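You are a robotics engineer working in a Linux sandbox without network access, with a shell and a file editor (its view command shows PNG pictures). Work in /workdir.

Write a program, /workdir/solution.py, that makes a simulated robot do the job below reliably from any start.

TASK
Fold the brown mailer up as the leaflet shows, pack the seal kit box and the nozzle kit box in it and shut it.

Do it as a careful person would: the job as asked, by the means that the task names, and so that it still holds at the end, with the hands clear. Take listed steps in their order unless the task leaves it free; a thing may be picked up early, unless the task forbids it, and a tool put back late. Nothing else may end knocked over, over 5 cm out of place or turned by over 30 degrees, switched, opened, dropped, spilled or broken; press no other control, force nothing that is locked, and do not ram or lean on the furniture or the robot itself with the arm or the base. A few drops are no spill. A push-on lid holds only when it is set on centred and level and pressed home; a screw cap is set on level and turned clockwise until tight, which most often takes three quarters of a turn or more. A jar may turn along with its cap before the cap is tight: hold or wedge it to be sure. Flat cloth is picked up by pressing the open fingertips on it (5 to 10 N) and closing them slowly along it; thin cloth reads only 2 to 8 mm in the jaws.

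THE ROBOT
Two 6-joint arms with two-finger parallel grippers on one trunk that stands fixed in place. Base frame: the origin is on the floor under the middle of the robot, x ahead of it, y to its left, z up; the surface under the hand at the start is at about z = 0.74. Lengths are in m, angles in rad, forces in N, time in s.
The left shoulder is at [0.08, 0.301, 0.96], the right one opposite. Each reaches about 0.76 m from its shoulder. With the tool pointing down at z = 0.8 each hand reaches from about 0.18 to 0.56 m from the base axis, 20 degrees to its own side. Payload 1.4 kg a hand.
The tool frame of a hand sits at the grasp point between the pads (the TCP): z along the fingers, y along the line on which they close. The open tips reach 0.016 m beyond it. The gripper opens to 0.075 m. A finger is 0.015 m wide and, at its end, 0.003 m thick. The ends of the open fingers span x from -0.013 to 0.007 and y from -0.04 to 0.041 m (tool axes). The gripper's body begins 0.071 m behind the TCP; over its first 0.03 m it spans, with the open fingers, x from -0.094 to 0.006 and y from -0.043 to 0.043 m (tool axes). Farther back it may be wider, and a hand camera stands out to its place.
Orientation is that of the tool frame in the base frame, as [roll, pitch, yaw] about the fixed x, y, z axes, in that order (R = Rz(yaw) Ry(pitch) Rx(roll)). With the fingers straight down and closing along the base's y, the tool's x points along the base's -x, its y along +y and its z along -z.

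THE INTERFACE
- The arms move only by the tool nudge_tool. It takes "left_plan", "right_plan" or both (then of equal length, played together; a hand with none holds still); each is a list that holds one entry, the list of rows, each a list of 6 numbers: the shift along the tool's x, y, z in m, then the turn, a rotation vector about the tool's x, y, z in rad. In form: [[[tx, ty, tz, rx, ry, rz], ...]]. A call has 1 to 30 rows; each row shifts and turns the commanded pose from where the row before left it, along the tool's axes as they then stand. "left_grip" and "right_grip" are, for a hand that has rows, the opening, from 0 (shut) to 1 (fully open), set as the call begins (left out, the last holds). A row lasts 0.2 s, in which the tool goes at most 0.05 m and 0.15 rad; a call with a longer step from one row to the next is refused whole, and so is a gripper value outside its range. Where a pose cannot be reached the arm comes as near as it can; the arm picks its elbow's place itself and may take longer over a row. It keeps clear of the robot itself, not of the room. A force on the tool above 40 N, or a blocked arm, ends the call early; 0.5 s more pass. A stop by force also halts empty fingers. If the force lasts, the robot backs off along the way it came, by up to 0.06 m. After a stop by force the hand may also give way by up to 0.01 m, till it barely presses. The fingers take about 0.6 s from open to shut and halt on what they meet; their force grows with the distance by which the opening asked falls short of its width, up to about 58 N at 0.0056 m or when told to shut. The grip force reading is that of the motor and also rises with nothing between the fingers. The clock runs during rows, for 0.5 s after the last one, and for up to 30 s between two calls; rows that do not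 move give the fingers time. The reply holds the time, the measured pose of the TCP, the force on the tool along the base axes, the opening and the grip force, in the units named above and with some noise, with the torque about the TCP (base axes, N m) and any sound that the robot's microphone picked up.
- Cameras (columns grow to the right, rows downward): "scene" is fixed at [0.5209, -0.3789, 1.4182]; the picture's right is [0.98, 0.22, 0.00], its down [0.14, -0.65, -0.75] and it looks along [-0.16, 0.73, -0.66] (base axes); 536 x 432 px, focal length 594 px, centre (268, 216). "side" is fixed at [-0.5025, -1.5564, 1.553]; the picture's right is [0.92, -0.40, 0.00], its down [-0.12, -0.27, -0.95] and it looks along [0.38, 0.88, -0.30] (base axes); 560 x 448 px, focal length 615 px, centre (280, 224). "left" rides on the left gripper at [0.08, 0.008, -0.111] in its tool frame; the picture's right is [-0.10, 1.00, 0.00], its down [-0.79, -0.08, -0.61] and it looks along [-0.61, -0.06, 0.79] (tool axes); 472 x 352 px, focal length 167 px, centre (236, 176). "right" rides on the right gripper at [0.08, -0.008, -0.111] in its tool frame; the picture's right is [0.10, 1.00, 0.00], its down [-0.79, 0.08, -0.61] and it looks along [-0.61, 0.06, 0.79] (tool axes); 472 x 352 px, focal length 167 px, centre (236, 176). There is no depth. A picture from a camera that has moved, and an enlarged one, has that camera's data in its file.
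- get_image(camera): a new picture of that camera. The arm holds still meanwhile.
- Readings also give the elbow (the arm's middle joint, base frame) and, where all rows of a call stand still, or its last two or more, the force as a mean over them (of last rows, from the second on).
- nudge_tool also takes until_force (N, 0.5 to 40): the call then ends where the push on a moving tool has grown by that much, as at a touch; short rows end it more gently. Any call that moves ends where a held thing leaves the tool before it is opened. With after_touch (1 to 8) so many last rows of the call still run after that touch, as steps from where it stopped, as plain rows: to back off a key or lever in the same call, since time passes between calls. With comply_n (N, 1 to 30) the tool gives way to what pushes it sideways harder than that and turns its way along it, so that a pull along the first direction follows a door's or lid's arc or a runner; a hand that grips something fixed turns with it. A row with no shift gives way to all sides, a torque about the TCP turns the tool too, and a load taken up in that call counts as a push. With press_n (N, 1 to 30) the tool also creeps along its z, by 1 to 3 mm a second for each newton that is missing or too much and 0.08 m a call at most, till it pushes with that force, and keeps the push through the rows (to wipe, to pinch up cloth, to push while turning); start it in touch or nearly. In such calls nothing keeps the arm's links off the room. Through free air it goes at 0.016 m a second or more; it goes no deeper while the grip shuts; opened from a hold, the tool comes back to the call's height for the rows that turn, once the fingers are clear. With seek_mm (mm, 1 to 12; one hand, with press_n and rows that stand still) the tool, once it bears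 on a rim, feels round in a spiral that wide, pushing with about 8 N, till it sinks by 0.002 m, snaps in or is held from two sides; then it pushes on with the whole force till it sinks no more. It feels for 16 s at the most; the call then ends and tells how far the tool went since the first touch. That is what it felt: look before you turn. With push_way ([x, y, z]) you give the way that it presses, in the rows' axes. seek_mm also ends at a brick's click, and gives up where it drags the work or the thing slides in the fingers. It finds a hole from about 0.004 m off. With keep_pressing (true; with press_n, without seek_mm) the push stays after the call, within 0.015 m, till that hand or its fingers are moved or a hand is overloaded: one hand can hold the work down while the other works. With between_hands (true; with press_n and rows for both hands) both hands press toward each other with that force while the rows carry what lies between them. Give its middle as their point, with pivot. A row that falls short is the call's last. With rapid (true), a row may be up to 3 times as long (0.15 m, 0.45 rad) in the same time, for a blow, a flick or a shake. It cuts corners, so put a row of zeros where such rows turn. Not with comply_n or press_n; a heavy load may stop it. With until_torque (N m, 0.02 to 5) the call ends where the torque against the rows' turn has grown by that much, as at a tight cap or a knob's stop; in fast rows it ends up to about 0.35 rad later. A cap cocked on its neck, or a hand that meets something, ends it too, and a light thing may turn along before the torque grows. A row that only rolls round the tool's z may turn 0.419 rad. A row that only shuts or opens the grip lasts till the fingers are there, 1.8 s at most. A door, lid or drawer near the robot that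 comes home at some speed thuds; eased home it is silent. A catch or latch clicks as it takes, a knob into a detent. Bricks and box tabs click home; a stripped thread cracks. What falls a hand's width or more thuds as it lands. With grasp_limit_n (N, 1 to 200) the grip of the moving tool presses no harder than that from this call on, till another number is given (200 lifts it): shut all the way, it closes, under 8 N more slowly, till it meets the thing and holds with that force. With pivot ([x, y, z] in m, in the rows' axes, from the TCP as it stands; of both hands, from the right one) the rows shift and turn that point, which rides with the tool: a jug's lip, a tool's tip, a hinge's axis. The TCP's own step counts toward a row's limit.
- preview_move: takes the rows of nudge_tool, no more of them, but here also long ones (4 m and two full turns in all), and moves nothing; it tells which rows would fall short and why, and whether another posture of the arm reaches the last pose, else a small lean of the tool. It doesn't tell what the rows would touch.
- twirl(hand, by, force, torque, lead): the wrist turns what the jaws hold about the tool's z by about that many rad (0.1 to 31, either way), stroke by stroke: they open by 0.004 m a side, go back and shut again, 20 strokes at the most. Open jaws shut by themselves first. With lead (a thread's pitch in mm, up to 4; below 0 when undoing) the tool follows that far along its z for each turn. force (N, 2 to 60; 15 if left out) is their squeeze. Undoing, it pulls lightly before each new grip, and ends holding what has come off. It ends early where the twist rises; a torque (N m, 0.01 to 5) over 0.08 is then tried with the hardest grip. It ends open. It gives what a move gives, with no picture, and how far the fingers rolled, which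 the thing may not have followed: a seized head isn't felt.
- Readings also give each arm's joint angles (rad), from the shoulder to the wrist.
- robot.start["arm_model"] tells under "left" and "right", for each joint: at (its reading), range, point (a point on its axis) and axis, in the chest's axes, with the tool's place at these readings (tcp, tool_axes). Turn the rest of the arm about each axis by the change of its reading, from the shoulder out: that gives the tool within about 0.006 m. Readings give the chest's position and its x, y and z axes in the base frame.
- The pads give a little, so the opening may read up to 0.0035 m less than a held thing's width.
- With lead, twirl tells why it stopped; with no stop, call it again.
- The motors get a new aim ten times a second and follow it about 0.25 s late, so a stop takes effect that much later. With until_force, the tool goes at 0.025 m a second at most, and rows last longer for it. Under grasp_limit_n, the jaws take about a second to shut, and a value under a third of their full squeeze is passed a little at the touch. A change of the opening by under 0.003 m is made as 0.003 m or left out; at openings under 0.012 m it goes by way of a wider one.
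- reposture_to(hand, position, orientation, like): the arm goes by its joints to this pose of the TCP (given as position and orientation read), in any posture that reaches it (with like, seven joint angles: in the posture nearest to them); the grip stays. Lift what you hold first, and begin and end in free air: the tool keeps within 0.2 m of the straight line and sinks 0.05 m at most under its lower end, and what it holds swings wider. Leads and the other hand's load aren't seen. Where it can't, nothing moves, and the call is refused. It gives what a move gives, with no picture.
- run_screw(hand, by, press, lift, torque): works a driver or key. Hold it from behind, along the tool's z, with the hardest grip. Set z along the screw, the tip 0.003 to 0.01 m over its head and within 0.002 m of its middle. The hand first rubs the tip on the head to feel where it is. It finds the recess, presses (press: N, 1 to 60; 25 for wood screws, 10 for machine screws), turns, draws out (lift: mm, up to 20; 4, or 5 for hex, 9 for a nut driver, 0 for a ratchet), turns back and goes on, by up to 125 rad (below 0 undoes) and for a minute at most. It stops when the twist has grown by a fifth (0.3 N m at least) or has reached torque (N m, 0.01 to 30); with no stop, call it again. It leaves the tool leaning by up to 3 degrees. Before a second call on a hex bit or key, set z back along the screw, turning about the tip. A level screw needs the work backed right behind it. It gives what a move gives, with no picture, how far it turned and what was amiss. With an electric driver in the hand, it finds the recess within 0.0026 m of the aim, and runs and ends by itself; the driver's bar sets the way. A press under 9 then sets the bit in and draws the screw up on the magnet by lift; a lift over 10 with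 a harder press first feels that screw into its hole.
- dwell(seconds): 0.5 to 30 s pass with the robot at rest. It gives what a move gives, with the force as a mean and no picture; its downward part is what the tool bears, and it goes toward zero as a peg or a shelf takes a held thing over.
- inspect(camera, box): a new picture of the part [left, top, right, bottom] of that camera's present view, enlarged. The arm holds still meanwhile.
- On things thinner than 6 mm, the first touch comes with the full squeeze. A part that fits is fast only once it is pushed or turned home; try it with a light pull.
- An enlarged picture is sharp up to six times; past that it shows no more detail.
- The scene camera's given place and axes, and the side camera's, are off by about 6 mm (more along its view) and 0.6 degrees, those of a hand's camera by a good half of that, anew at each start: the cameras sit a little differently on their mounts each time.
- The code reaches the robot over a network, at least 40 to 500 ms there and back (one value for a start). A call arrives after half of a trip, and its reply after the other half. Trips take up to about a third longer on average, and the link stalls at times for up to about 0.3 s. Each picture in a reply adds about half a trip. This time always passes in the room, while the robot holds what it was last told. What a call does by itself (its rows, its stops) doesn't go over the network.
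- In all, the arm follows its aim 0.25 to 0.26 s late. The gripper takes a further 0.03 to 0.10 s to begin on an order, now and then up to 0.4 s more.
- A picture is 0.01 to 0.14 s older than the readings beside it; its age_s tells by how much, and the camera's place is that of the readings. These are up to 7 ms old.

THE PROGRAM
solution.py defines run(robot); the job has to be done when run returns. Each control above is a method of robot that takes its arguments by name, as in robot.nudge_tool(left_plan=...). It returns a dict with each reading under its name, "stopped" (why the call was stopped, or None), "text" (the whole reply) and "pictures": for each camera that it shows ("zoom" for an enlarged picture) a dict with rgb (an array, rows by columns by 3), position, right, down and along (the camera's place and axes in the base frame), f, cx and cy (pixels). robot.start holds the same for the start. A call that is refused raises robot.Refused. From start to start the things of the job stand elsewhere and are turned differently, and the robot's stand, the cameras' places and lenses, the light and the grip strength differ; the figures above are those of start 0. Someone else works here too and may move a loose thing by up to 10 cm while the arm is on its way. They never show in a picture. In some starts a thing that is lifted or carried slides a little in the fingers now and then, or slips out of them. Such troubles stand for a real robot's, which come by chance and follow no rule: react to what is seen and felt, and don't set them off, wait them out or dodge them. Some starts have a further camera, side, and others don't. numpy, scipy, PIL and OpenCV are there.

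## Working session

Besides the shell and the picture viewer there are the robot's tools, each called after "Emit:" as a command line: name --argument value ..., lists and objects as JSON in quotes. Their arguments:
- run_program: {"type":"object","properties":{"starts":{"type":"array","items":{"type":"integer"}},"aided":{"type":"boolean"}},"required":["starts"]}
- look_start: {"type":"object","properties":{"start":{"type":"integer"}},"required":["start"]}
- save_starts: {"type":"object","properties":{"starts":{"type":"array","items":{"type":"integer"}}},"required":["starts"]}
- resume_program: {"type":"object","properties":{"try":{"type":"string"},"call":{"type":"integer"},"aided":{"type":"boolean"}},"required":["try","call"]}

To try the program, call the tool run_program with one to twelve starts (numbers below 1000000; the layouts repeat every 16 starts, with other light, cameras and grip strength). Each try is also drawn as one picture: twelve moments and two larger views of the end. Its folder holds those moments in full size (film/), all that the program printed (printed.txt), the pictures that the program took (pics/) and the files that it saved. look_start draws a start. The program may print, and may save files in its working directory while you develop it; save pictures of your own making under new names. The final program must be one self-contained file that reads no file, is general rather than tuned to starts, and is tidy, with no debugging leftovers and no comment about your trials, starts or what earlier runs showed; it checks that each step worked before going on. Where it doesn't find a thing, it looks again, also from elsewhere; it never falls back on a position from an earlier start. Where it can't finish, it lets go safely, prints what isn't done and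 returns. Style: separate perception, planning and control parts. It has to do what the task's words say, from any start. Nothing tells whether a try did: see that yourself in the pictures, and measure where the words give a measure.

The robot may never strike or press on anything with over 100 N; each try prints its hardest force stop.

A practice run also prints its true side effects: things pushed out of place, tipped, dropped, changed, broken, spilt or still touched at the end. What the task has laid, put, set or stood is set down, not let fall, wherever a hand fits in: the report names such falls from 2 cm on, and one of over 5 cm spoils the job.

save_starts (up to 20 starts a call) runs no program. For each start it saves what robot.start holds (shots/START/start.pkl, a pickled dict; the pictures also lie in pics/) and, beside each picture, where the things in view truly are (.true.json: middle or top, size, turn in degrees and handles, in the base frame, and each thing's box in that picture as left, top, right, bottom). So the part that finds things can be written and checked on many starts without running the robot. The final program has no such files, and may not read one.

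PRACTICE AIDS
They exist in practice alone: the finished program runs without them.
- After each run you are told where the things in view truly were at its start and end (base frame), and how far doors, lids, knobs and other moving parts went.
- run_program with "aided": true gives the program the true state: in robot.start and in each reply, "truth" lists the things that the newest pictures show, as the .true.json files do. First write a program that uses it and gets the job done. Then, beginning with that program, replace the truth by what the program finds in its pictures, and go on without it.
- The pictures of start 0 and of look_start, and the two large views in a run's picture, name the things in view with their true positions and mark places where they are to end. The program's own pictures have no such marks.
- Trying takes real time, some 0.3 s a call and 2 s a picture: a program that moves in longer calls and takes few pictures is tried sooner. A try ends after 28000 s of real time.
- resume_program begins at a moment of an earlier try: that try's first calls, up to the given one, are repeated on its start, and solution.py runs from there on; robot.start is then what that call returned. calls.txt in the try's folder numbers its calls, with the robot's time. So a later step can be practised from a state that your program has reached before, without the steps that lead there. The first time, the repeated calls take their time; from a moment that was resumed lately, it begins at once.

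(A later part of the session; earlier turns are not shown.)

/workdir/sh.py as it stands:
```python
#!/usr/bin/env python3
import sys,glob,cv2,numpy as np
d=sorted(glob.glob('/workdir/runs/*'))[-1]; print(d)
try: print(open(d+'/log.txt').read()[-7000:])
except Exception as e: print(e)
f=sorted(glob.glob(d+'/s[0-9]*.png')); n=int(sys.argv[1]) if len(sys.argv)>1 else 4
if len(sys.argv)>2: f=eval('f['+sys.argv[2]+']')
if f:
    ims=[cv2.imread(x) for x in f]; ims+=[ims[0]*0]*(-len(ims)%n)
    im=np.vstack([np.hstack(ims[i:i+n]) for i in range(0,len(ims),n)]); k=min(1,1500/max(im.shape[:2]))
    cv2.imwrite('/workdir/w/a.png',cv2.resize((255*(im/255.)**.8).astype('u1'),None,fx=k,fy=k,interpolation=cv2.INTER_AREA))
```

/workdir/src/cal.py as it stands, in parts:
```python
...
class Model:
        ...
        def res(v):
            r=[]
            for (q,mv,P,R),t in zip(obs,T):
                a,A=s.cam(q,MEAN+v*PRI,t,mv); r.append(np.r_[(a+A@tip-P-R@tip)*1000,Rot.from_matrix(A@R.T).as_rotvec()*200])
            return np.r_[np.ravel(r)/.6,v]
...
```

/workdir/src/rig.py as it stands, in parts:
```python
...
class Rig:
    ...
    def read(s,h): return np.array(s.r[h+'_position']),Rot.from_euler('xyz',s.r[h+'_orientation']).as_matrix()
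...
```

```bash
cd /workdir; ./sh.py 5
```

```text
/workdir/runs/023_start9
lift choice (0.15, 1, 0)
[4] pinched R [101.   77.9  -0.1] F[ 0.8 -1.2 21.8] w69.4
[5] a0 g11.7 R [100.4  77.3   0.9] F[ 1.2 -0.  21.3] w69.1
       M=(-0.0, 2.0, 2.0, -99.0, 0) bw=1.9
[7] a6 g11.2 R [101.7  74.6   3.9] F[-0.7  4.3 22.3] w68.8
       M=(-0.0, 2.0, 2.0, -99.0, 0) rbe=4.3 bw=7.7
[9] a12 g9.0 R [102.6  73.    6.8] F[-1.5  4.1 21.8] w68.5
       M=(-0.0, 2.0, 2.0, -99.0, 0) rbe=8.9 bw=13.6
[11] a18 g5.3 R [102.9  71.7  10.4] F[-1.1  3.8 22.7] w67.9
       M=(-0.0, 2.0, 2.0, -99.0, 0) rbe=11.6 bw=19.9
[13] a24 g8.5 R [103.7  69.4  13.2] F[ 1.   2.1 23.2] w67.2
       M=(-0.0, 2.0, 2.0, -99.0, 0) rbe=12.1 bw=27.3
[15] a30 g8.1 R [104.7  67.5  16.2] F[-0.   2.  25.1] w65.8
       M=(-0.0, 2.0, 2.0, -99.0, 0) rbe=12.5 bw=34.3
[17] a36 g6.4 R [105.   65.9  18.4] F[ 1.5  0.8 25.4] w64.3
       M=(-0.0, 2.0, 2.0, -99.0, 1) rbe=12.8 bw=40.8
[18] lift R [105.   65.9  18.4] F[ 1.5  0.8 25.4] w64.3
       M=(-0.0, 2.0, 2.0, -99.0, 1) rbe=12.8 bw=40.8
[22] rel R [100.8  83.   83.2] F[ 0.9 -4.2 -2. ] w75.0
       M=(1.0, 0.0, 2.0, -99.0, 0) bw=14.1 l=-1.0
SAVED back call 24
lift choice (0.15, 1, 0)
[28] pinched R [186.5 -23.6   0.7] F[ 0.4  0.1 22.7] w70.9
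[29] a0 g11.6 R [185.3 -23.9   1.1] F[ 2.9 -1.5 20.7] w68.7
       M=(2.0, -1.0, 2.0, -99.0, 0) rwt=1.2 bw=14.4
[31] a6 g10.5 R [184.3 -23.8   4.6] F[ 4.4 -2.2 21.1] w68.5
       M=(2.0, -1.0, 2.0, -99.0, 0) riw=3.8 rwt=3.9 bw=14.4
[33] a12 g9.6 R [182.8 -24.1   8.2] F[ 5.  -1.8 22.5] w68.3
       M=(2.0, -1.0, 2.0, -99.0, 0) riw=7.7 rwt=6.9 bw=14.4
[35] a18 g7.4 R [181.  -24.3  11.4] F[ 5.4 -2.  22.1] w67.9
       M=(2.0, -1.0, 2.0, -99.0, 0) riw=11.1 rwt=9.9 bw=14.4
[37] a24 g5.7 R [179.3 -24.5  14.6] F[ 3.9 -0.2 21.2] w67.6
       M=(2.0, -1.0, 2.0, -99.0, 0) riw=14.8 rwt=13.0 bw=14.4
[39] a30 g5.5 R [178.  -24.9  17.6] F[ 5.2 -2.3 22.1] w65.5
       M=(2.0, -1.0, 2.0, -99.0, 0) riw=22.0 rwt=12.8 bw=14.4
[41] a36 g12.5 R [176.8 -25.   19. ] F[ 3.1 -1.9 21.7] w61.3
       M=(1.0, 0.0, 2.0, -99.0, 0) riw=38.8 rwt=2.0 bw=14.5
[42] lift R [176.8 -25.   19. ] F[ 3.1 -1.9 21.7] w61.3
       M=(1.0, 0.0, 2.0, -99.0, 0) riw=38.9 rwt=1.9 bw=14.5
[46] rel R [187.7 -25.4  81.1] F[-1.1  3.3 -1.7] w75.0
       M=(-3.0, 1.0, 2.0, -100.0, 0) riw=18.6 bw=14.8
SAVED left call 48
```

View /workdir/w/a.png

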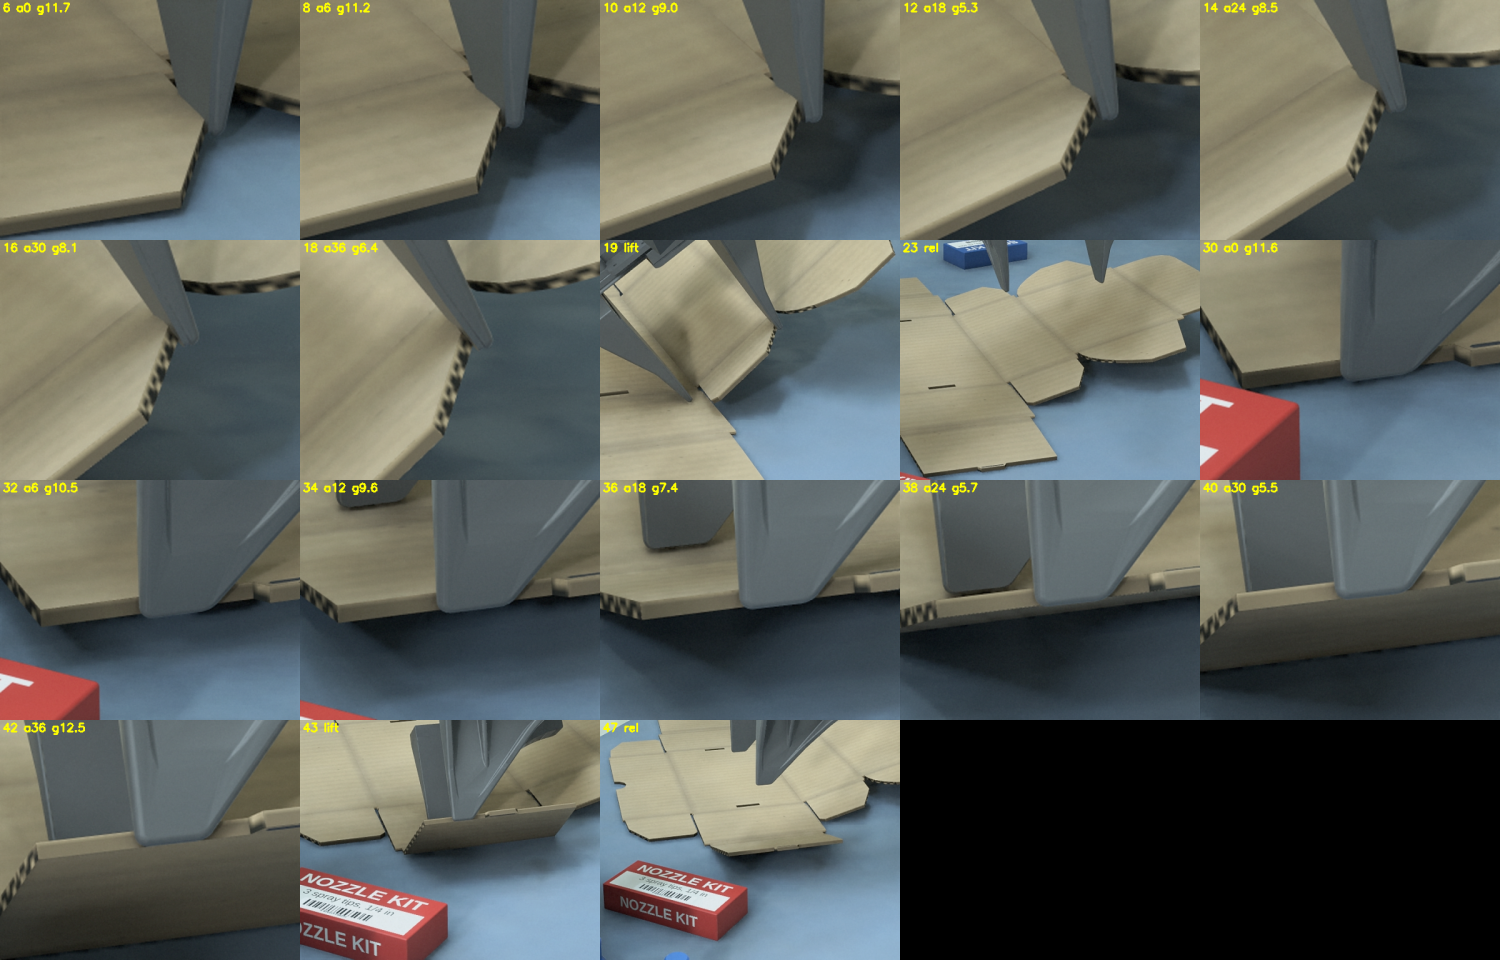

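```bash
cd /workdir
mkdir -p p; cat > p/a_base.py <<'EOF'
"""Fold the brown mailer, pack the two kit boxes in it and shut it.

Parts: geometry (arms, mailer), perception, planning, control, and the job itself.
Lengths are in mm and angles in degrees, except for joint angles (rad) and at the robot's interface.
A pose is a 4x4 matrix. A hand's pose has the tool's axes and sits midway between the fingertips.
"""
import itertools
from dataclasses import dataclass, field, replace

import cv2
import numpy as np
from scipy.ndimage import map_coordinates
from scipy.optimize import least_squares
from scipy.spatial import ConvexHull
from scipy.spatial.transform import Rotation

HANDS = ("left", "right")
OTHER = {"left": "right", "right": "left"}
X, Y, Z = np.eye(3)
TABLE_Z = 740.0


class Trouble(Exception):
    """A step of the job cannot be done or did not work."""


# ======================================================================================
# Geometry: poses and solids
# ======================================================================================

def vec(*values):
    return np.array(values, float)


def unit(v):
    v = np.asarray(v, float)
    return v / np.linalg.norm(v)


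def sin(degrees):
    return np.sin(np.radians(degrees))


def cos(degrees):
    return np.cos(np.radians(degrees))


def wrap(degrees, period=360):
    return (degrees + period / 2) % period - period / 2


def cross(a, b):
    return vec(a[1] * b[2] - a[2] * b[1], a[2] * b[0] - a[0] * b[2], a[0] * b[1] - a[1] * b[0])


def rot_x(rad):
    c, s = np.cos(rad), np.sin(rad)
    return np.array([[1, 0, 0], [0, c, -s], [0, s, c]])


def rot_y(rad):
    c, s = np.cos(rad), np.sin(rad)
    return np.array([[c, 0, s], [0, 1, 0], [-s, 0, c]])


def rot_z(rad):
    c, s = np.cos(rad), np.sin(rad)
    return np.array([[c, -s, 0], [s, c, 0], [0, 0, 1]])


def from_rotvec(v):
    return cv2.Rodrigues(np.asarray(v, float))[0]


def to_rotvec(matrix):
    return Rotation.from_matrix(matrix).as_rotvec()


def turn(axis, degrees):
    return from_rotvec(unit(axis) * np.radians(degrees))


def pose(point=(0, 0, 0), axes=np.eye(3)):
    result = np.eye(4)
    result[:3, :3], result[:3, 3] = axes, point
    return result


def inverse(p):
    return pose(-p[:3, :3].T @ p[:3, 3], p[:3, :3].T)


def apply(p, points):
    return np.asarray(points, float) @ p[:3, :3].T + p[:3, 3]


def on_table(x, y, yaw):
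    return pose((x, y, TABLE_Z), rot_z(np.radians(yaw)))


def yaw_of(p):
    return np.degrees(np.arctan2(p[1, 0], p[0, 0]))


def blend(a, b, t):
    swing = to_rotvec(a[:3, :3].T @ b[:3, :3])
    return pose(a[:3, 3] + t * (b[:3, 3] - a[:3, 3]), a[:3, :3] @ from_rotvec(t * swing))


def apart(a, b):
    """Distance (mm) and angle (degrees) between two poses."""
    cosine = (np.sum(a[:3, :3] * b[:3, :3]) - 1) / 2
    return np.linalg.norm(a[:3, 3] - b[:3, 3]), np.degrees(np.arccos(np.clip(cosine, -1, 1)))


def along_edges(corners, step, closed=True):
    """Points on a polygon's edges, at most `step` apart."""
    corners = np.asarray(corners, float)
    ends = np.roll(corners, -1, 0) if closed else corners[1:]
    return np.vstack([np.linspace(a, b, int(np.linalg.norm(b - a) / step) + 1, endpoint=False)
                      for a, b in zip(corners, ends)])


def block(low, high):
    return np.array(list(itertools.product(*zip(low, high))), float)


def rod(start, end, radius):
    start, end = vec(*start), vec(*end)
    u = unit(cross(end - start, vec(1, 0, 0) if abs(unit(end - start)[0]) < .8 else Y))
    v = cross(unit(end - start), u)
    ring = np.array([u * cos(a) + v * sin(a) for a in np.arange(22.5, 360, 45)]) * radius * 1.05
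    return np.vstack([start + ring, end + ring])


class Solid:
    """A union of convex pieces: gives distances to points, and points on its own edges."""

    def __init__(self, pieces, step=18):
        planes, points = [], []
        for corners in pieces:
            hull = ConvexHull(corners)
            planes.append(np.unique(hull.equations.round(5), axis=0))
            points.append(corners[hull.vertices])
            for face, (simplex, neighbours) in enumerate(zip(hull.simplices, hull.neighbors)):
                for k, other in enumerate(neighbours):
                    if other > face and hull.equations[face, :3] @ hull.equations[other, :3] < .999:
                        points.append(along_edges(corners[np.delete(simplex, k)], step, False)[1:])
        most = max(map(len, planes))
        self.planes = np.array([np.resize(p, (most, 4)) for p in planes], np.float32).transpose(1, 0, 2)
        self.points = np.vstack(points)

    def distances(self, points):
        """Signed distance of each point; next to an edge it comes out somewhat low."""
        flat = self.planes.reshape(-1, 4)
        d = flat[:, :3] @ points.T.astype(np.float32) + flat[:, 3:]
        return d.reshape(*self.planes.shape[:2], -1).max(0).min(0)

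    def distance(self, points):
        return float(self.distances(points).min()) if len(points) else np.inf
EOF
cat > p/b_arm.py <<'EOF'


# ======================================================================================
# Geometry: the arms
# ======================================================================================

SHOULDER = {"left": vec(60, 300, 960), "right": vec(60, -300, 960)}
MIRROR = {"left": -1, "right": 1}
UPPER_ARM, FOREARM, WRIST_DROP = 264.0, vec(245, 0, 60), 74.0
TCP_TO_TIP = 16.0
TIP_TO_WRIST = vec(-44, 0, -166.3 - TCP_TO_TIP)
TOOL_DOWN = np.diag([-1.0, 1.0, -1.0])
JOINT_LOW = vec(-2.583, -1.535, .035, -1.535, .035, -2.059)
JOINT_HIGH = vec(3.019, 2.059, 3.054, 1.535, 3.106, 2.059)
JOINT_STIFFNESS = vec(80, 80, 80, 10, 10, 10) * 1000      # N mm / rad
FULL_OPENING = 75.0


def links(hand, q):
    """Poses of the upper arm, the forearm, the wrist and the hand at joint angles q."""
    s = MIRROR[hand]
    swing = rot_z(s * q[0])
    upper = pose(SHOULDER[hand] + 20 * swing[:, 0], swing @ rot_y(q[1]))
    fore = pose(upper[:3, 3] + UPPER_ARM * upper[:3, 2], swing @ rot_y(q[1] + q[2] - np.pi / 2))
    pitch = swing @ rot_y(q[1] + q[2] + q[3] - np.pi)
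    wrist = pose(apply(fore, FOREARM) - WRIST_DROP * pitch[:, 2], pitch)
    axes = pitch @ rot_x(-s * (q[4] - np.pi / 2)) @ rot_z(-s * q[5]) @ TOOL_DOWN
    return upper, fore, wrist, pose(wrist[:3, 3] - axes @ TIP_TO_WRIST, axes)


def forward(hand, q):
    return links(hand, q)[3]


def solve(hand, target):
    """Joint angles for a hand pose, and their margin to the limits (rad; below 0: out of reach)."""
    s = MIRROR[hand]
    w = apply(target, TIP_TO_WRIST) - SHOULDER[hand]
    swing = np.arctan2(w[1], w[0])
    m = rot_z(-swing) @ target[:3, :3] @ TOOL_DOWN
    lean, pitch, roll = -np.arcsin(np.clip(m[1, 2], -1, 1)), np.arctan2(m[0, 2], m[2, 2]), np.arctan2(m[1, 0], m[1, 1])
    out, up = np.hypot(w[0], w[1]) - 20 + WRIST_DROP * np.sin(pitch), w[2] + WRIST_DROP * np.cos(pitch)
    span, fore = np.hypot(out, up), np.linalg.norm(FOREARM)
    bend = np.arccos(np.clip((span ** 2 - UPPER_ARM ** 2 - fore ** 2) / (2 * UPPER_ARM * fore), -1, 1))
    q1 = np.arctan2(out, up) - np.arctan2(fore * np.sin(bend), UPPER_ARM + fore * np.cos(bend))
    q2 = bend + np.arctan2(FOREARM[2], FOREARM[0])
    q = vec(s * swing, q1, q2, pitch + np.pi - q1 - q2, np.pi / 2 - s * lean, -s * roll)
    return q, min((q - JOINT_LOW).min(), (JOINT_HIGH - q).min(), (UPPER_ARM + fore - span) / 100)


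def joint_axes(hand, q):
    """Directions of the six joint axes, a point on each, and the hand's pose."""
    s = MIRROR[hand]
    upper, fore, wrist, tool = links(hand, q)
    side = upper[:3, 1]
    axes = np.array([s * Z, side, side, side, -s * wrist[:3, 0], s * tool[:3, 2]])
    points = np.array([SHOULDER[hand], upper[:3, 3], fore[:3, 3], apply(fore, FOREARM), wrist[:3, 3], wrist[:3, 3]])
    return axes, points, tool


def give(hand, q, force):
    """How far the soft joints yield when the fingertips exert this force."""
    axes, points, tool = joint_axes(hand, q)
    return np.cross(axes, tool[:3, 3] - points) @ force / JOINT_STIFFNESS


def gravity_torque(hand, q):
    axes, o, tool = joint_axes(hand, q)
    masses = [(1.2, (o[1] + o[2]) / 2, 2), (1.0, (o[2] + o[3]) / 2, 3), (.45, (o[3] + o[4]) / 2, 4),
              (.4, o[4], 5), (.7, apply(tool, (-40, 0, -106)), 6)]
    torque = np.zeros(6)
    for mass, centre, carried_by in masses:
        lever = (centre - o[:carried_by]) / 1000
        torque[:carried_by] += 9.81 * mass * (lever[:, 0] * axes[:carried_by, 1] - lever[:, 1] * axes[:carried_by, 0])
    return torque


def finger_pieces():
    """A finger, its pad in the plane y = 0 and its back toward +y."""
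    def slab(outline):
        thickness = np.interp([-z for _, z in outline], [0, 31, 82], [2.3, 7.5, 21])
        return np.array([(x, y, z) for (x, z), t in zip(outline, thickness) for y in (0, t)])
    return [slab([(6.3, 0), (-6, 0), (-31, -31), (6.3, -31)]),
            slab([(6.3, -31), (-31, -31), (-63, -63), (-63, -87), (6.3, -87)]),
            slab([(-63, -63), (-94, -73), (-94, -87), (-63, -87)])]


def palm_pieces(hand):
    y = -8 * MIRROR[hand]
    return [block((-94, -43, -117), (6, 43, -87)), rod((-44, 0, -116), (-44, 0, -211), 29),
            block((-94, -10, -146), (-73, 10, -116)), block((72, y - 14, -150), (102, y + 14, -120)),
            block((-15, y - 5, -146), (80, y + 5, -130))]


FINGER = Solid(finger_pieces(), 8)
PALM = {hand: Solid(palm_pieces(hand)) for hand in HANDS}
WRIST = Solid([rod((8, 0, 0), (70, 0, 0), 29), block((20, -30, 0), (50, 30, 74)), rod((0, -35, 74), (0, 35, 74), 32)], 25)
FORE = Solid([rod((0, -40, 0), (0, 40, 0), 40), rod((30, 0, 58), (245, 0, 60), 30)], 30)
TRUNK = Solid([block((-100, -500, 795), (152, 500, 853))], 1000)


def hand_parts(hand, tool, opening):
    """The solids of a hand with their poses: two fingers and the palm."""
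    return [(FINGER, tool @ pose((0, opening / 2, 0))),
            (FINGER, tool @ pose((0, -opening / 2, 0), np.diag([1., -1, 1]))), (PALM[hand], tool)]


def arm_parts(hand, q, opening):
    _, fore, wrist, tool = links(hand, q)
    return hand_parts(hand, tool, opening) + [(WRIST, wrist), (FORE, fore)]


def parts_points(parts):
    return np.vstack([apply(place, solid.points) for solid, place in parts])


def parts_distance(parts, points):
    return min(solid.distance((points - place[:3, 3]) @ place[:3, :3]) for solid, place in parts)
EOF
cat > p/c_mailer.py <<'EOF'


# ======================================================================================
# Geometry: the mailer
# Its frame lies on the table under the middle of the floor panel: x to the right, y toward the lid.
# ======================================================================================

BOARD = 3.0
HALF_DEPTH, WALL_HEIGHT = 51.5, 63.1
EAR_X, OUTER_X, TOP_X, INNER_X, INNER_END = 85.0, 88.0, 151.3, 158.0, 218.4
LID_Y, WING_X, TUCK_Y, TUCK_END = 114.6, 76.5, 214.0, 271.0
SIDES = {"left": -1, "right": 1}


@dataclass
class Panel:
    """One stiff panel: its outline on the flat blank and the crease that joins it to its parent."""
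    outline: np.ndarray
    parent: str = None
    hinge: tuple = (0, 0)
    outward: tuple = (0, 1)

    def __post_init__(self):
        self.outline = np.array(self.outline, float)
        if cv2.contourArea(self.outline.astype(np.float32), True) < 0:
            self.outline = self.outline[::-1]
        self.axis = cross(vec(*self.outward, 0), Z)
        low, high = self.outline.min(0), self.outline.max(0)
        inner = [p for p in itertools.product(*(np.arange(a + 5, b, 10) for a, b in zip(low, high)))
                 if cv2.pointPolygonTest(self.outline.astype(np.float32), p, True) > 3]
        flat = np.vstack([along_edges(self.outline, 5), np.reshape(inner, (-1, 2))])
        self.points = np.c_[flat, np.full(len(flat), BOARD / 2)]

    def fold(self, angle):
        axes, pivot = turn(self.axis, angle), vec(*self.hinge, BOARD / 2)
        return pose(pivot - axes @ pivot, axes)


def symmetric(half):
    return half + [(-x, y) for x, y in reversed(half)]


def make_panels():
    notch = [(11, -LID_Y), (9.5, -109.1), (5.5, -105.1), (.1, -103.6)]
    panels = {
        "floor": Panel(symmetric([(OUTER_X, -HALF_DEPTH), (OUTER_X, HALF_DEPTH)])),
        "front": Panel(symmetric([(85.3, -HALF_DEPTH), (85.3, -LID_Y)] + notch), "floor", (0, -HALF_DEPTH), (0, -1)),
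        "back": Panel(symmetric([(85.3, HALF_DEPTH), (85.3, LID_Y), (77.5, LID_Y)]), "floor", (0, HALF_DEPTH)),
        "lid": Panel(symmetric([(77.5, LID_Y), (77.5, 117.6), (77.5, 208), (77.5, 214.5), (72.3, 214.5)]), "back", (0, LID_Y)),
        "tuck": Panel(symmetric([(72.3, 214.5), (72.3, 250), (70.6, 257.5), (66, 264.5), (58.8, 269.3),
                                 (51.5, TUCK_END)]), "lid", (0, TUCK_Y))}
    ear = vec((85.3, 54.7), (131.8, 54.7), (131.8, 96.5), (107, 111), (85.3, 112.3))
    wing = vec((77.5, 117.6), (84, 118.1), (92.5, 120.7), (103.7, 127.7), (113, 136), (121.8, 146.5),
               (130.6, 159.5), (130.6, 188.5), (77.5, 208))
    outer = vec((OUTER_X, -53), (TOP_X, -53), (TOP_X, -48.6), (TOP_X, 48.6), (TOP_X, 53), (OUTER_X, 53))
    top = vec((TOP_X, -48.6), (INNER_X, -48.3), (INNER_X, 48.3), (TOP_X, 48.6))
    inner = vec((INNER_X, -48.3), (INNER_END, -45.6), (INNER_END, -10.5), (221.2, -8), (221.2, 8),
                (INNER_END, 10.5), (INNER_END, 45.6), (INNER_X, 48.3))
    for side, s in SIDES.items():
        for name, outline, parent, hinge_x in [
                ("front ear", ear * (1, -1), "front", EAR_X), ("back ear", ear, "back", EAR_X),
                ("wing", wing, "lid", WING_X), ("outer", outer, "floor", OUTER_X),
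                ("top", top, side + " outer", TOP_X), ("inner", inner, side + " top", INNER_X)]:
            panels[f"{side} {name}"] = Panel(outline * (s, 1), parent, (s * hinge_x, 0), (s, 0))
    return panels


PANELS = make_panels()


def panel_poses(angles):
    """Where each panel of the flat blank has gone at these crease angles, in the mailer's frame."""
    poses = {"floor": np.eye(4)}
    for name, panel in PANELS.items():
        if panel.parent:
            angle = angles.get(name, 0)
            poses[name] = poses[panel.parent] @ panel.fold(angle) if angle else poses[panel.parent]
    return poses


def card_points(angles, names=PANELS):
    poses = panel_poses(angles)
    return np.vstack([apply(poses[name], PANELS[name].points) for name in names])
EOF
cat > w/lib.py <<'EOF'
import glob
for f in sorted(glob.glob('/workdir/p/[a-z]_*.py')): exec(compile(open(f).read(),f,'exec'))
np.set_printoptions(precision=1,suppress=True,linewidth=200)
EOF
cat > w/e1.py <<'EOF'
exec(open('/workdir/w/lib.py').read())
import time
print(len(FINGER.points),len(PALM['left'].points),len(WRIST.points),len(FORE.points),len(card_points({})),FINGER.planes.shape,PALM['left'].planes.shape)
def axes_of(lean,az,roll):
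    # wrist lies toward azimuth az, lean from vertical; roll = azimuth of camera before leaning
    R=rot_z(np.radians(roll))@np.diag([1.,-1,-1]); return turn(vec(-sin(az),cos(az),0),lean)@R
for M in (on_table(389,-88,-99),on_table(400,-80,-120),on_table(410,-90,-140)):
  print(yaw_of(M))
  for th in (25,40,55,70,90):
    an={'back':th}; pts=card_points(an); Pb=panel_poses(an)['back']; res=[]
    for x,r in ((78,58),(78,45)):
      tip=apply(Pb,(x,51.5+r,-5)); far=pts[np.linalg.norm(pts-tip,axis=1)>12]
      for lean in range(0,81,10):
        for az in range(-90,136,15):
            for roll in range(0,360,20):
                T=pose(tip,axes_of(lean,az,roll)); q,m=solve('right',M@T)
                if m<.08: continue
                parts=hand_parts('right',T,0)
                if parts_points(parts[2:])[:,2].min()<6 or parts_points(parts[:2])[:,2].min()<2: continue
                res.append((round(parts_distance(parts,far),1),x,r,lean,az,roll))
    res.sort(reverse=True); print(th,res[:4])
EOF
time python3 w/e1.py
```

```text
139 188 108 120 2087 (9, 3, 4) (10, 5, 4)
-99.0
25 [(4.2, 78, 45, 20, -90, 0), (4.1, 78, 58, 40, -75, 20), (4.1, 78, 45, 20, -75, 0), (4.0, 78, 45, 30, -90, 0)]
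40 [(4.7, 78, 45, 40, -90, 0), (4.5, 78, 58, 50, -75, 20), (4.3, 78, 45, 40, -75, 0), (3.8, 78, 58, 50, -90, 20)]
55 [(4.2, 78, 45, 50, -90, 0), (4.1, 78, 45, 50, -75, 0), (4.0, 78, 58, 60, -75, 20), (4.0, 78, 45, 60, -90, 0)]
70 [(4.7, 78, 45, 70, -90, 0), (4.4, 78, 58, 60, 30, 180), (3.7, 78, 45, 60, -75, 0), (3.5, 78, 45, 60, -90, 0)]
90 [(6.1, 78, 45, 30, 60, 200), (5.8, 78, 58, 30, 60, 200), (5.8, 78, 45, 60, 30, 0), (5.8, 78, 45, 40, 45, 200)]
-119.99999999999999
25 [(4.2, 78, 45, 20, -90, 0), (4.1, 78, 58, 40, -75, 20), (4.1, 78, 45, 20, -75, 0), (4.0, 78, 45, 30, -90, 0)]
40 [(4.7, 78, 45, 40, -90, 0), (4.5, 78, 58, 50, -75, 20), (4.3, 78, 45, 40, -75, 0), (3.8, 78, 58, 50, -90, 20)]
55 [(4.2, 78, 58, 70, -75, 20), (4.2, 78, 45, 50, -90, 0), (4.1, 78, 45, 50, -75, 0), (4.0, 78, 58, 60, -75, 20)]
70 [(5.4, 78, 58, 60, 45, 180), (4.9, 78, 58, 60, 45, 200), (4.7, 78, 45, 70, -90, 0), (4.4, 78, 58, 60, 30, 180)]
90 [(7.6, 78, 58, 50, 60, 20), (6.9, 78, 45, 50, 60, 200), (6.9, 78, 45, 40, 60, 200), (6.8, 78, 58, 60, 45, 200)]
-140.0
25 [(4.2, 78, 45, 20, -90, 0), (4.1, 78, 58, 40, -75, 20), (4.1, 78, 45, 20, -75, 0), (4.0, 78, 45, 30, -90, 0)]
40 [(4.7, 78, 45, 40, -90, 0), (4.5, 78, 58, 50, -75, 20), (4.3, 78, 45, 40, -75, 0), (3.8, 78, 58, 50, -90, 20)]
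55 [(5.1, 78, 45, 70, 60, 340), (4.9, 78, 45, 70, 60, 0), (4.8, 78, 58, 70, 60, 0), (4.4, 78, 45, 80, 45, 320)]
70 [(6.8, 78, 45, 60, 75, 200), (6.5, 78, 58, 70, 60, 0), (6.4, 78, 58, 70, 60, 20), (6.4, 78, 45, 50, 75, 200)]
90 [(7.7, 78, 58, 60, 75, 20), (7.6, 78, 58, 50, 60, 20), (7.5, 78, 45, 50, 90, 220), (7.0, 78, 58, 50, 75, 20)]
real	0m18.751s
user	0m14.134s
sys	0m4.338s
```

```bash
cd /workdir && ls && wc -l src/*.py p/*.py w/*.py && cat mk.py sh.py dry.py
```

```text
__pycache__
dry.py
mk.py
mk.sh
p
pics
runs
sh.py
shots
solution.py
src
start0
w
   52 src/cal.py
   30 src/geom.py
   37 src/kin.py
  152 src/rig.py
   46 src/vis0.py
   44 src/x1.py
   43 src/x2.py
   16 src/x3.py
   25 src/x4.py
   34 src/x5.py
   17 src/x6.py
    3 src/x7.py
  160 p/a_base.py
  118 p/b_arm.py
   83 p/c_mailer.py
   21 w/e1.py
   11 w/geo.py
   13 w/grip.py
   19 w/k0.py
    3 w/lib.py
   22 w/ortho.py
   15 w/outline.py
   18 w/t1.py
   14 w/t2.py
   41 w/t3.py
    9 w/t4.py
   37 w/t5.py
   24 w/t6.py
   11 w/t7.py
   28 w/t8.py
   16 w/truth.py
 1162 total
#!/usr/bin/env python3
import sys,pickle,base64,zlib,py_compile
# mk.py exp.py START [state-file]
src=''.join(open(f'/workdir/src/{f}.py').read().split("if __name__")[0] for f in('kin','vis0','cal','geom','rig'))
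S=pickle.load(open('/workdir/w/models.pkl','rb')); st=int(sys.argv[2])
src+='MODELS='+repr({h:[a.tolist() for a in S[st,h]] for h in('left','right')})+'\n'
src+='STATE='+(repr(base64.b64encode(zlib.compress(open(sys.argv[3],'rb').read()))) if len(sys.argv)>3 else 'None')+'\n'
open('/workdir/solution.py','w').write(src+open('/workdir/src/'+sys.argv[1]).read()); py_compile.compile('/workdir/solution.py',doraise=True)
#!/usr/bin/env python3
import sys,glob,cv2,numpy as np
d=sorted(glob.glob('/workdir/runs/*'))[-1]; print(d)
try: print(open(d+'/log.txt').read()[-7000:])
except Exception as e: print(e)
f=sorted(glob.glob(d+'/s[0-9]*.png')); n=int(sys.argv[1]) if len(sys.argv)>1 else 4
if len(sys.argv)>2: f=eval('f['+sys.argv[2]+']')
if f:
    ims=[cv2.imread(x) for x in f]; ims+=[ims[0]*0]*(-len(ims)%n)
    im=np.vstack([np.hstack(ims[i:i+n]) for i in range(0,len(ims),n)]); k=min(1,1500/max(im.shape[:2]))
    cv2.imwrite('/workdir/w/a.png',cv2.resize((255*(im/255.)**.8).astype('u1'),None,fx=k,fy=k,interpolation=cv2.INTER_AREA))
#!/usr/bin/env python3
"""kinematic dry run of solution.py: reach, body and arm-arm clearance"""
import sys,pickle,os,json
os.chdir('/tmp'); exec(open('/workdir/solution.py').read()); exec(open('/workdir/src/geom.py').read())
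sys.path.insert(0,'/workdir/w'); import truth
def boxd(P,lo,hi):
    d=np.maximum(lo-P,P-hi); return np.linalg.norm(np.maximum(d,0),axis=1)+np.minimum(d.max(1),0)
class Fake:
    Refused=Exception
    def __init__(s,st):
        s.start=pickle.load(open(f'/workdir/shots/{st}/start.pkl','rb')); s.start['truth']=list(truth.things(st).values()); s.w={h:.075 for h in SH}
        s.c={h:(np.array(s.start[h+'_position']),Rot.from_euler('xyz',s.start[h+'_orientation']).as_matrix()) for h in SH}; s.n=0
        if STATE:
            d=pickle.loads(zlib.decompress(base64.b64decode(STATE))); s.c=dict(d['cmd']); s.n=d['n']; s.w=d.get('gw',{h:0 for h in SH}); s.start.update(s.rep())
    def rep(s):
        r={'truth':[],'stopped':None,'text':'','pictures':{k:{'rgb':np.zeros((10,10,3),'u1')} for k in('zoom','left','right','scene','side')}}
        for h in SH: r.update({h+'_position':s.c[h][0],h+'_orientation':Rot.from_matrix(s.c[h][1]).as_euler('xyz'),h+'_contact_force':[0,0,0],h+'_moment':[0,0,0],h+'_gripper_width':s.w[h],h+'_grasp_force':0})
        return r
    def nudge_tool(s,**k):
        s.n+=1; worst={}
        for h in SH:
            if h+'_grip' in k: s.w[h]=k[h+'_grip']*.075
        N=len((k.get('left_plan') or k.get('right_plan'))[0])
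        for i in range(N):
            for h in SH:
                if h+'_plan' in k:
                    row=np.array(k[h+'_plan'][0][i]); p,R=s.c[h]; s.c[h]=(p+R@row[:3],R@Rot.from_rotvec(row[3:]).as_matrix())
            if i%3 and i<N-1: continue
            A={h:arm_pts(h,*s.c[h],s.w[h]) for h in SH}
            for h in SH:
                for kk in('f','b','c','w'):
                    worst[h,kk,'body']=min(worst.get((h,kk,'body'),1),boxd(A[h][kk],np.array([-.1,-.5,.6]),np.array([.15,.5,.853])).min())
                    if kk!='f': worst[h,kk,'table']=min(worst.get((h,kk,'table'),1),A[h][kk][:,2].min()-.74)
            T=cKDTree(np.vstack([A['left'][x] for x in('b','c','w','fo','f')]))
            for kk in('b','c','w','fo','f'): worst['R',kk,'L']=min(worst.get(('R',kk,'L'),1),T.query(A['right'][kk],distance_upper_bound=.03)[0].min())
        bad={'-'.join(k):round(float(v)*1000) for k,v in worst.items() if v<(.02 if k[0]=='R' else .012 if k[2]=='body' else .003)}
        if bad: print('call',s.n,bad)
        return s.rep()
    def __getattr__(s,n):
        def f(**k): s.n+=1; return s.rep()
        return f
run(Fake(int(sys.argv[1])))
print(''.join(l for l in open('/tmp/log.txt') if 'UNREACH' in l or 'ABORT' in l),'dry done')
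```

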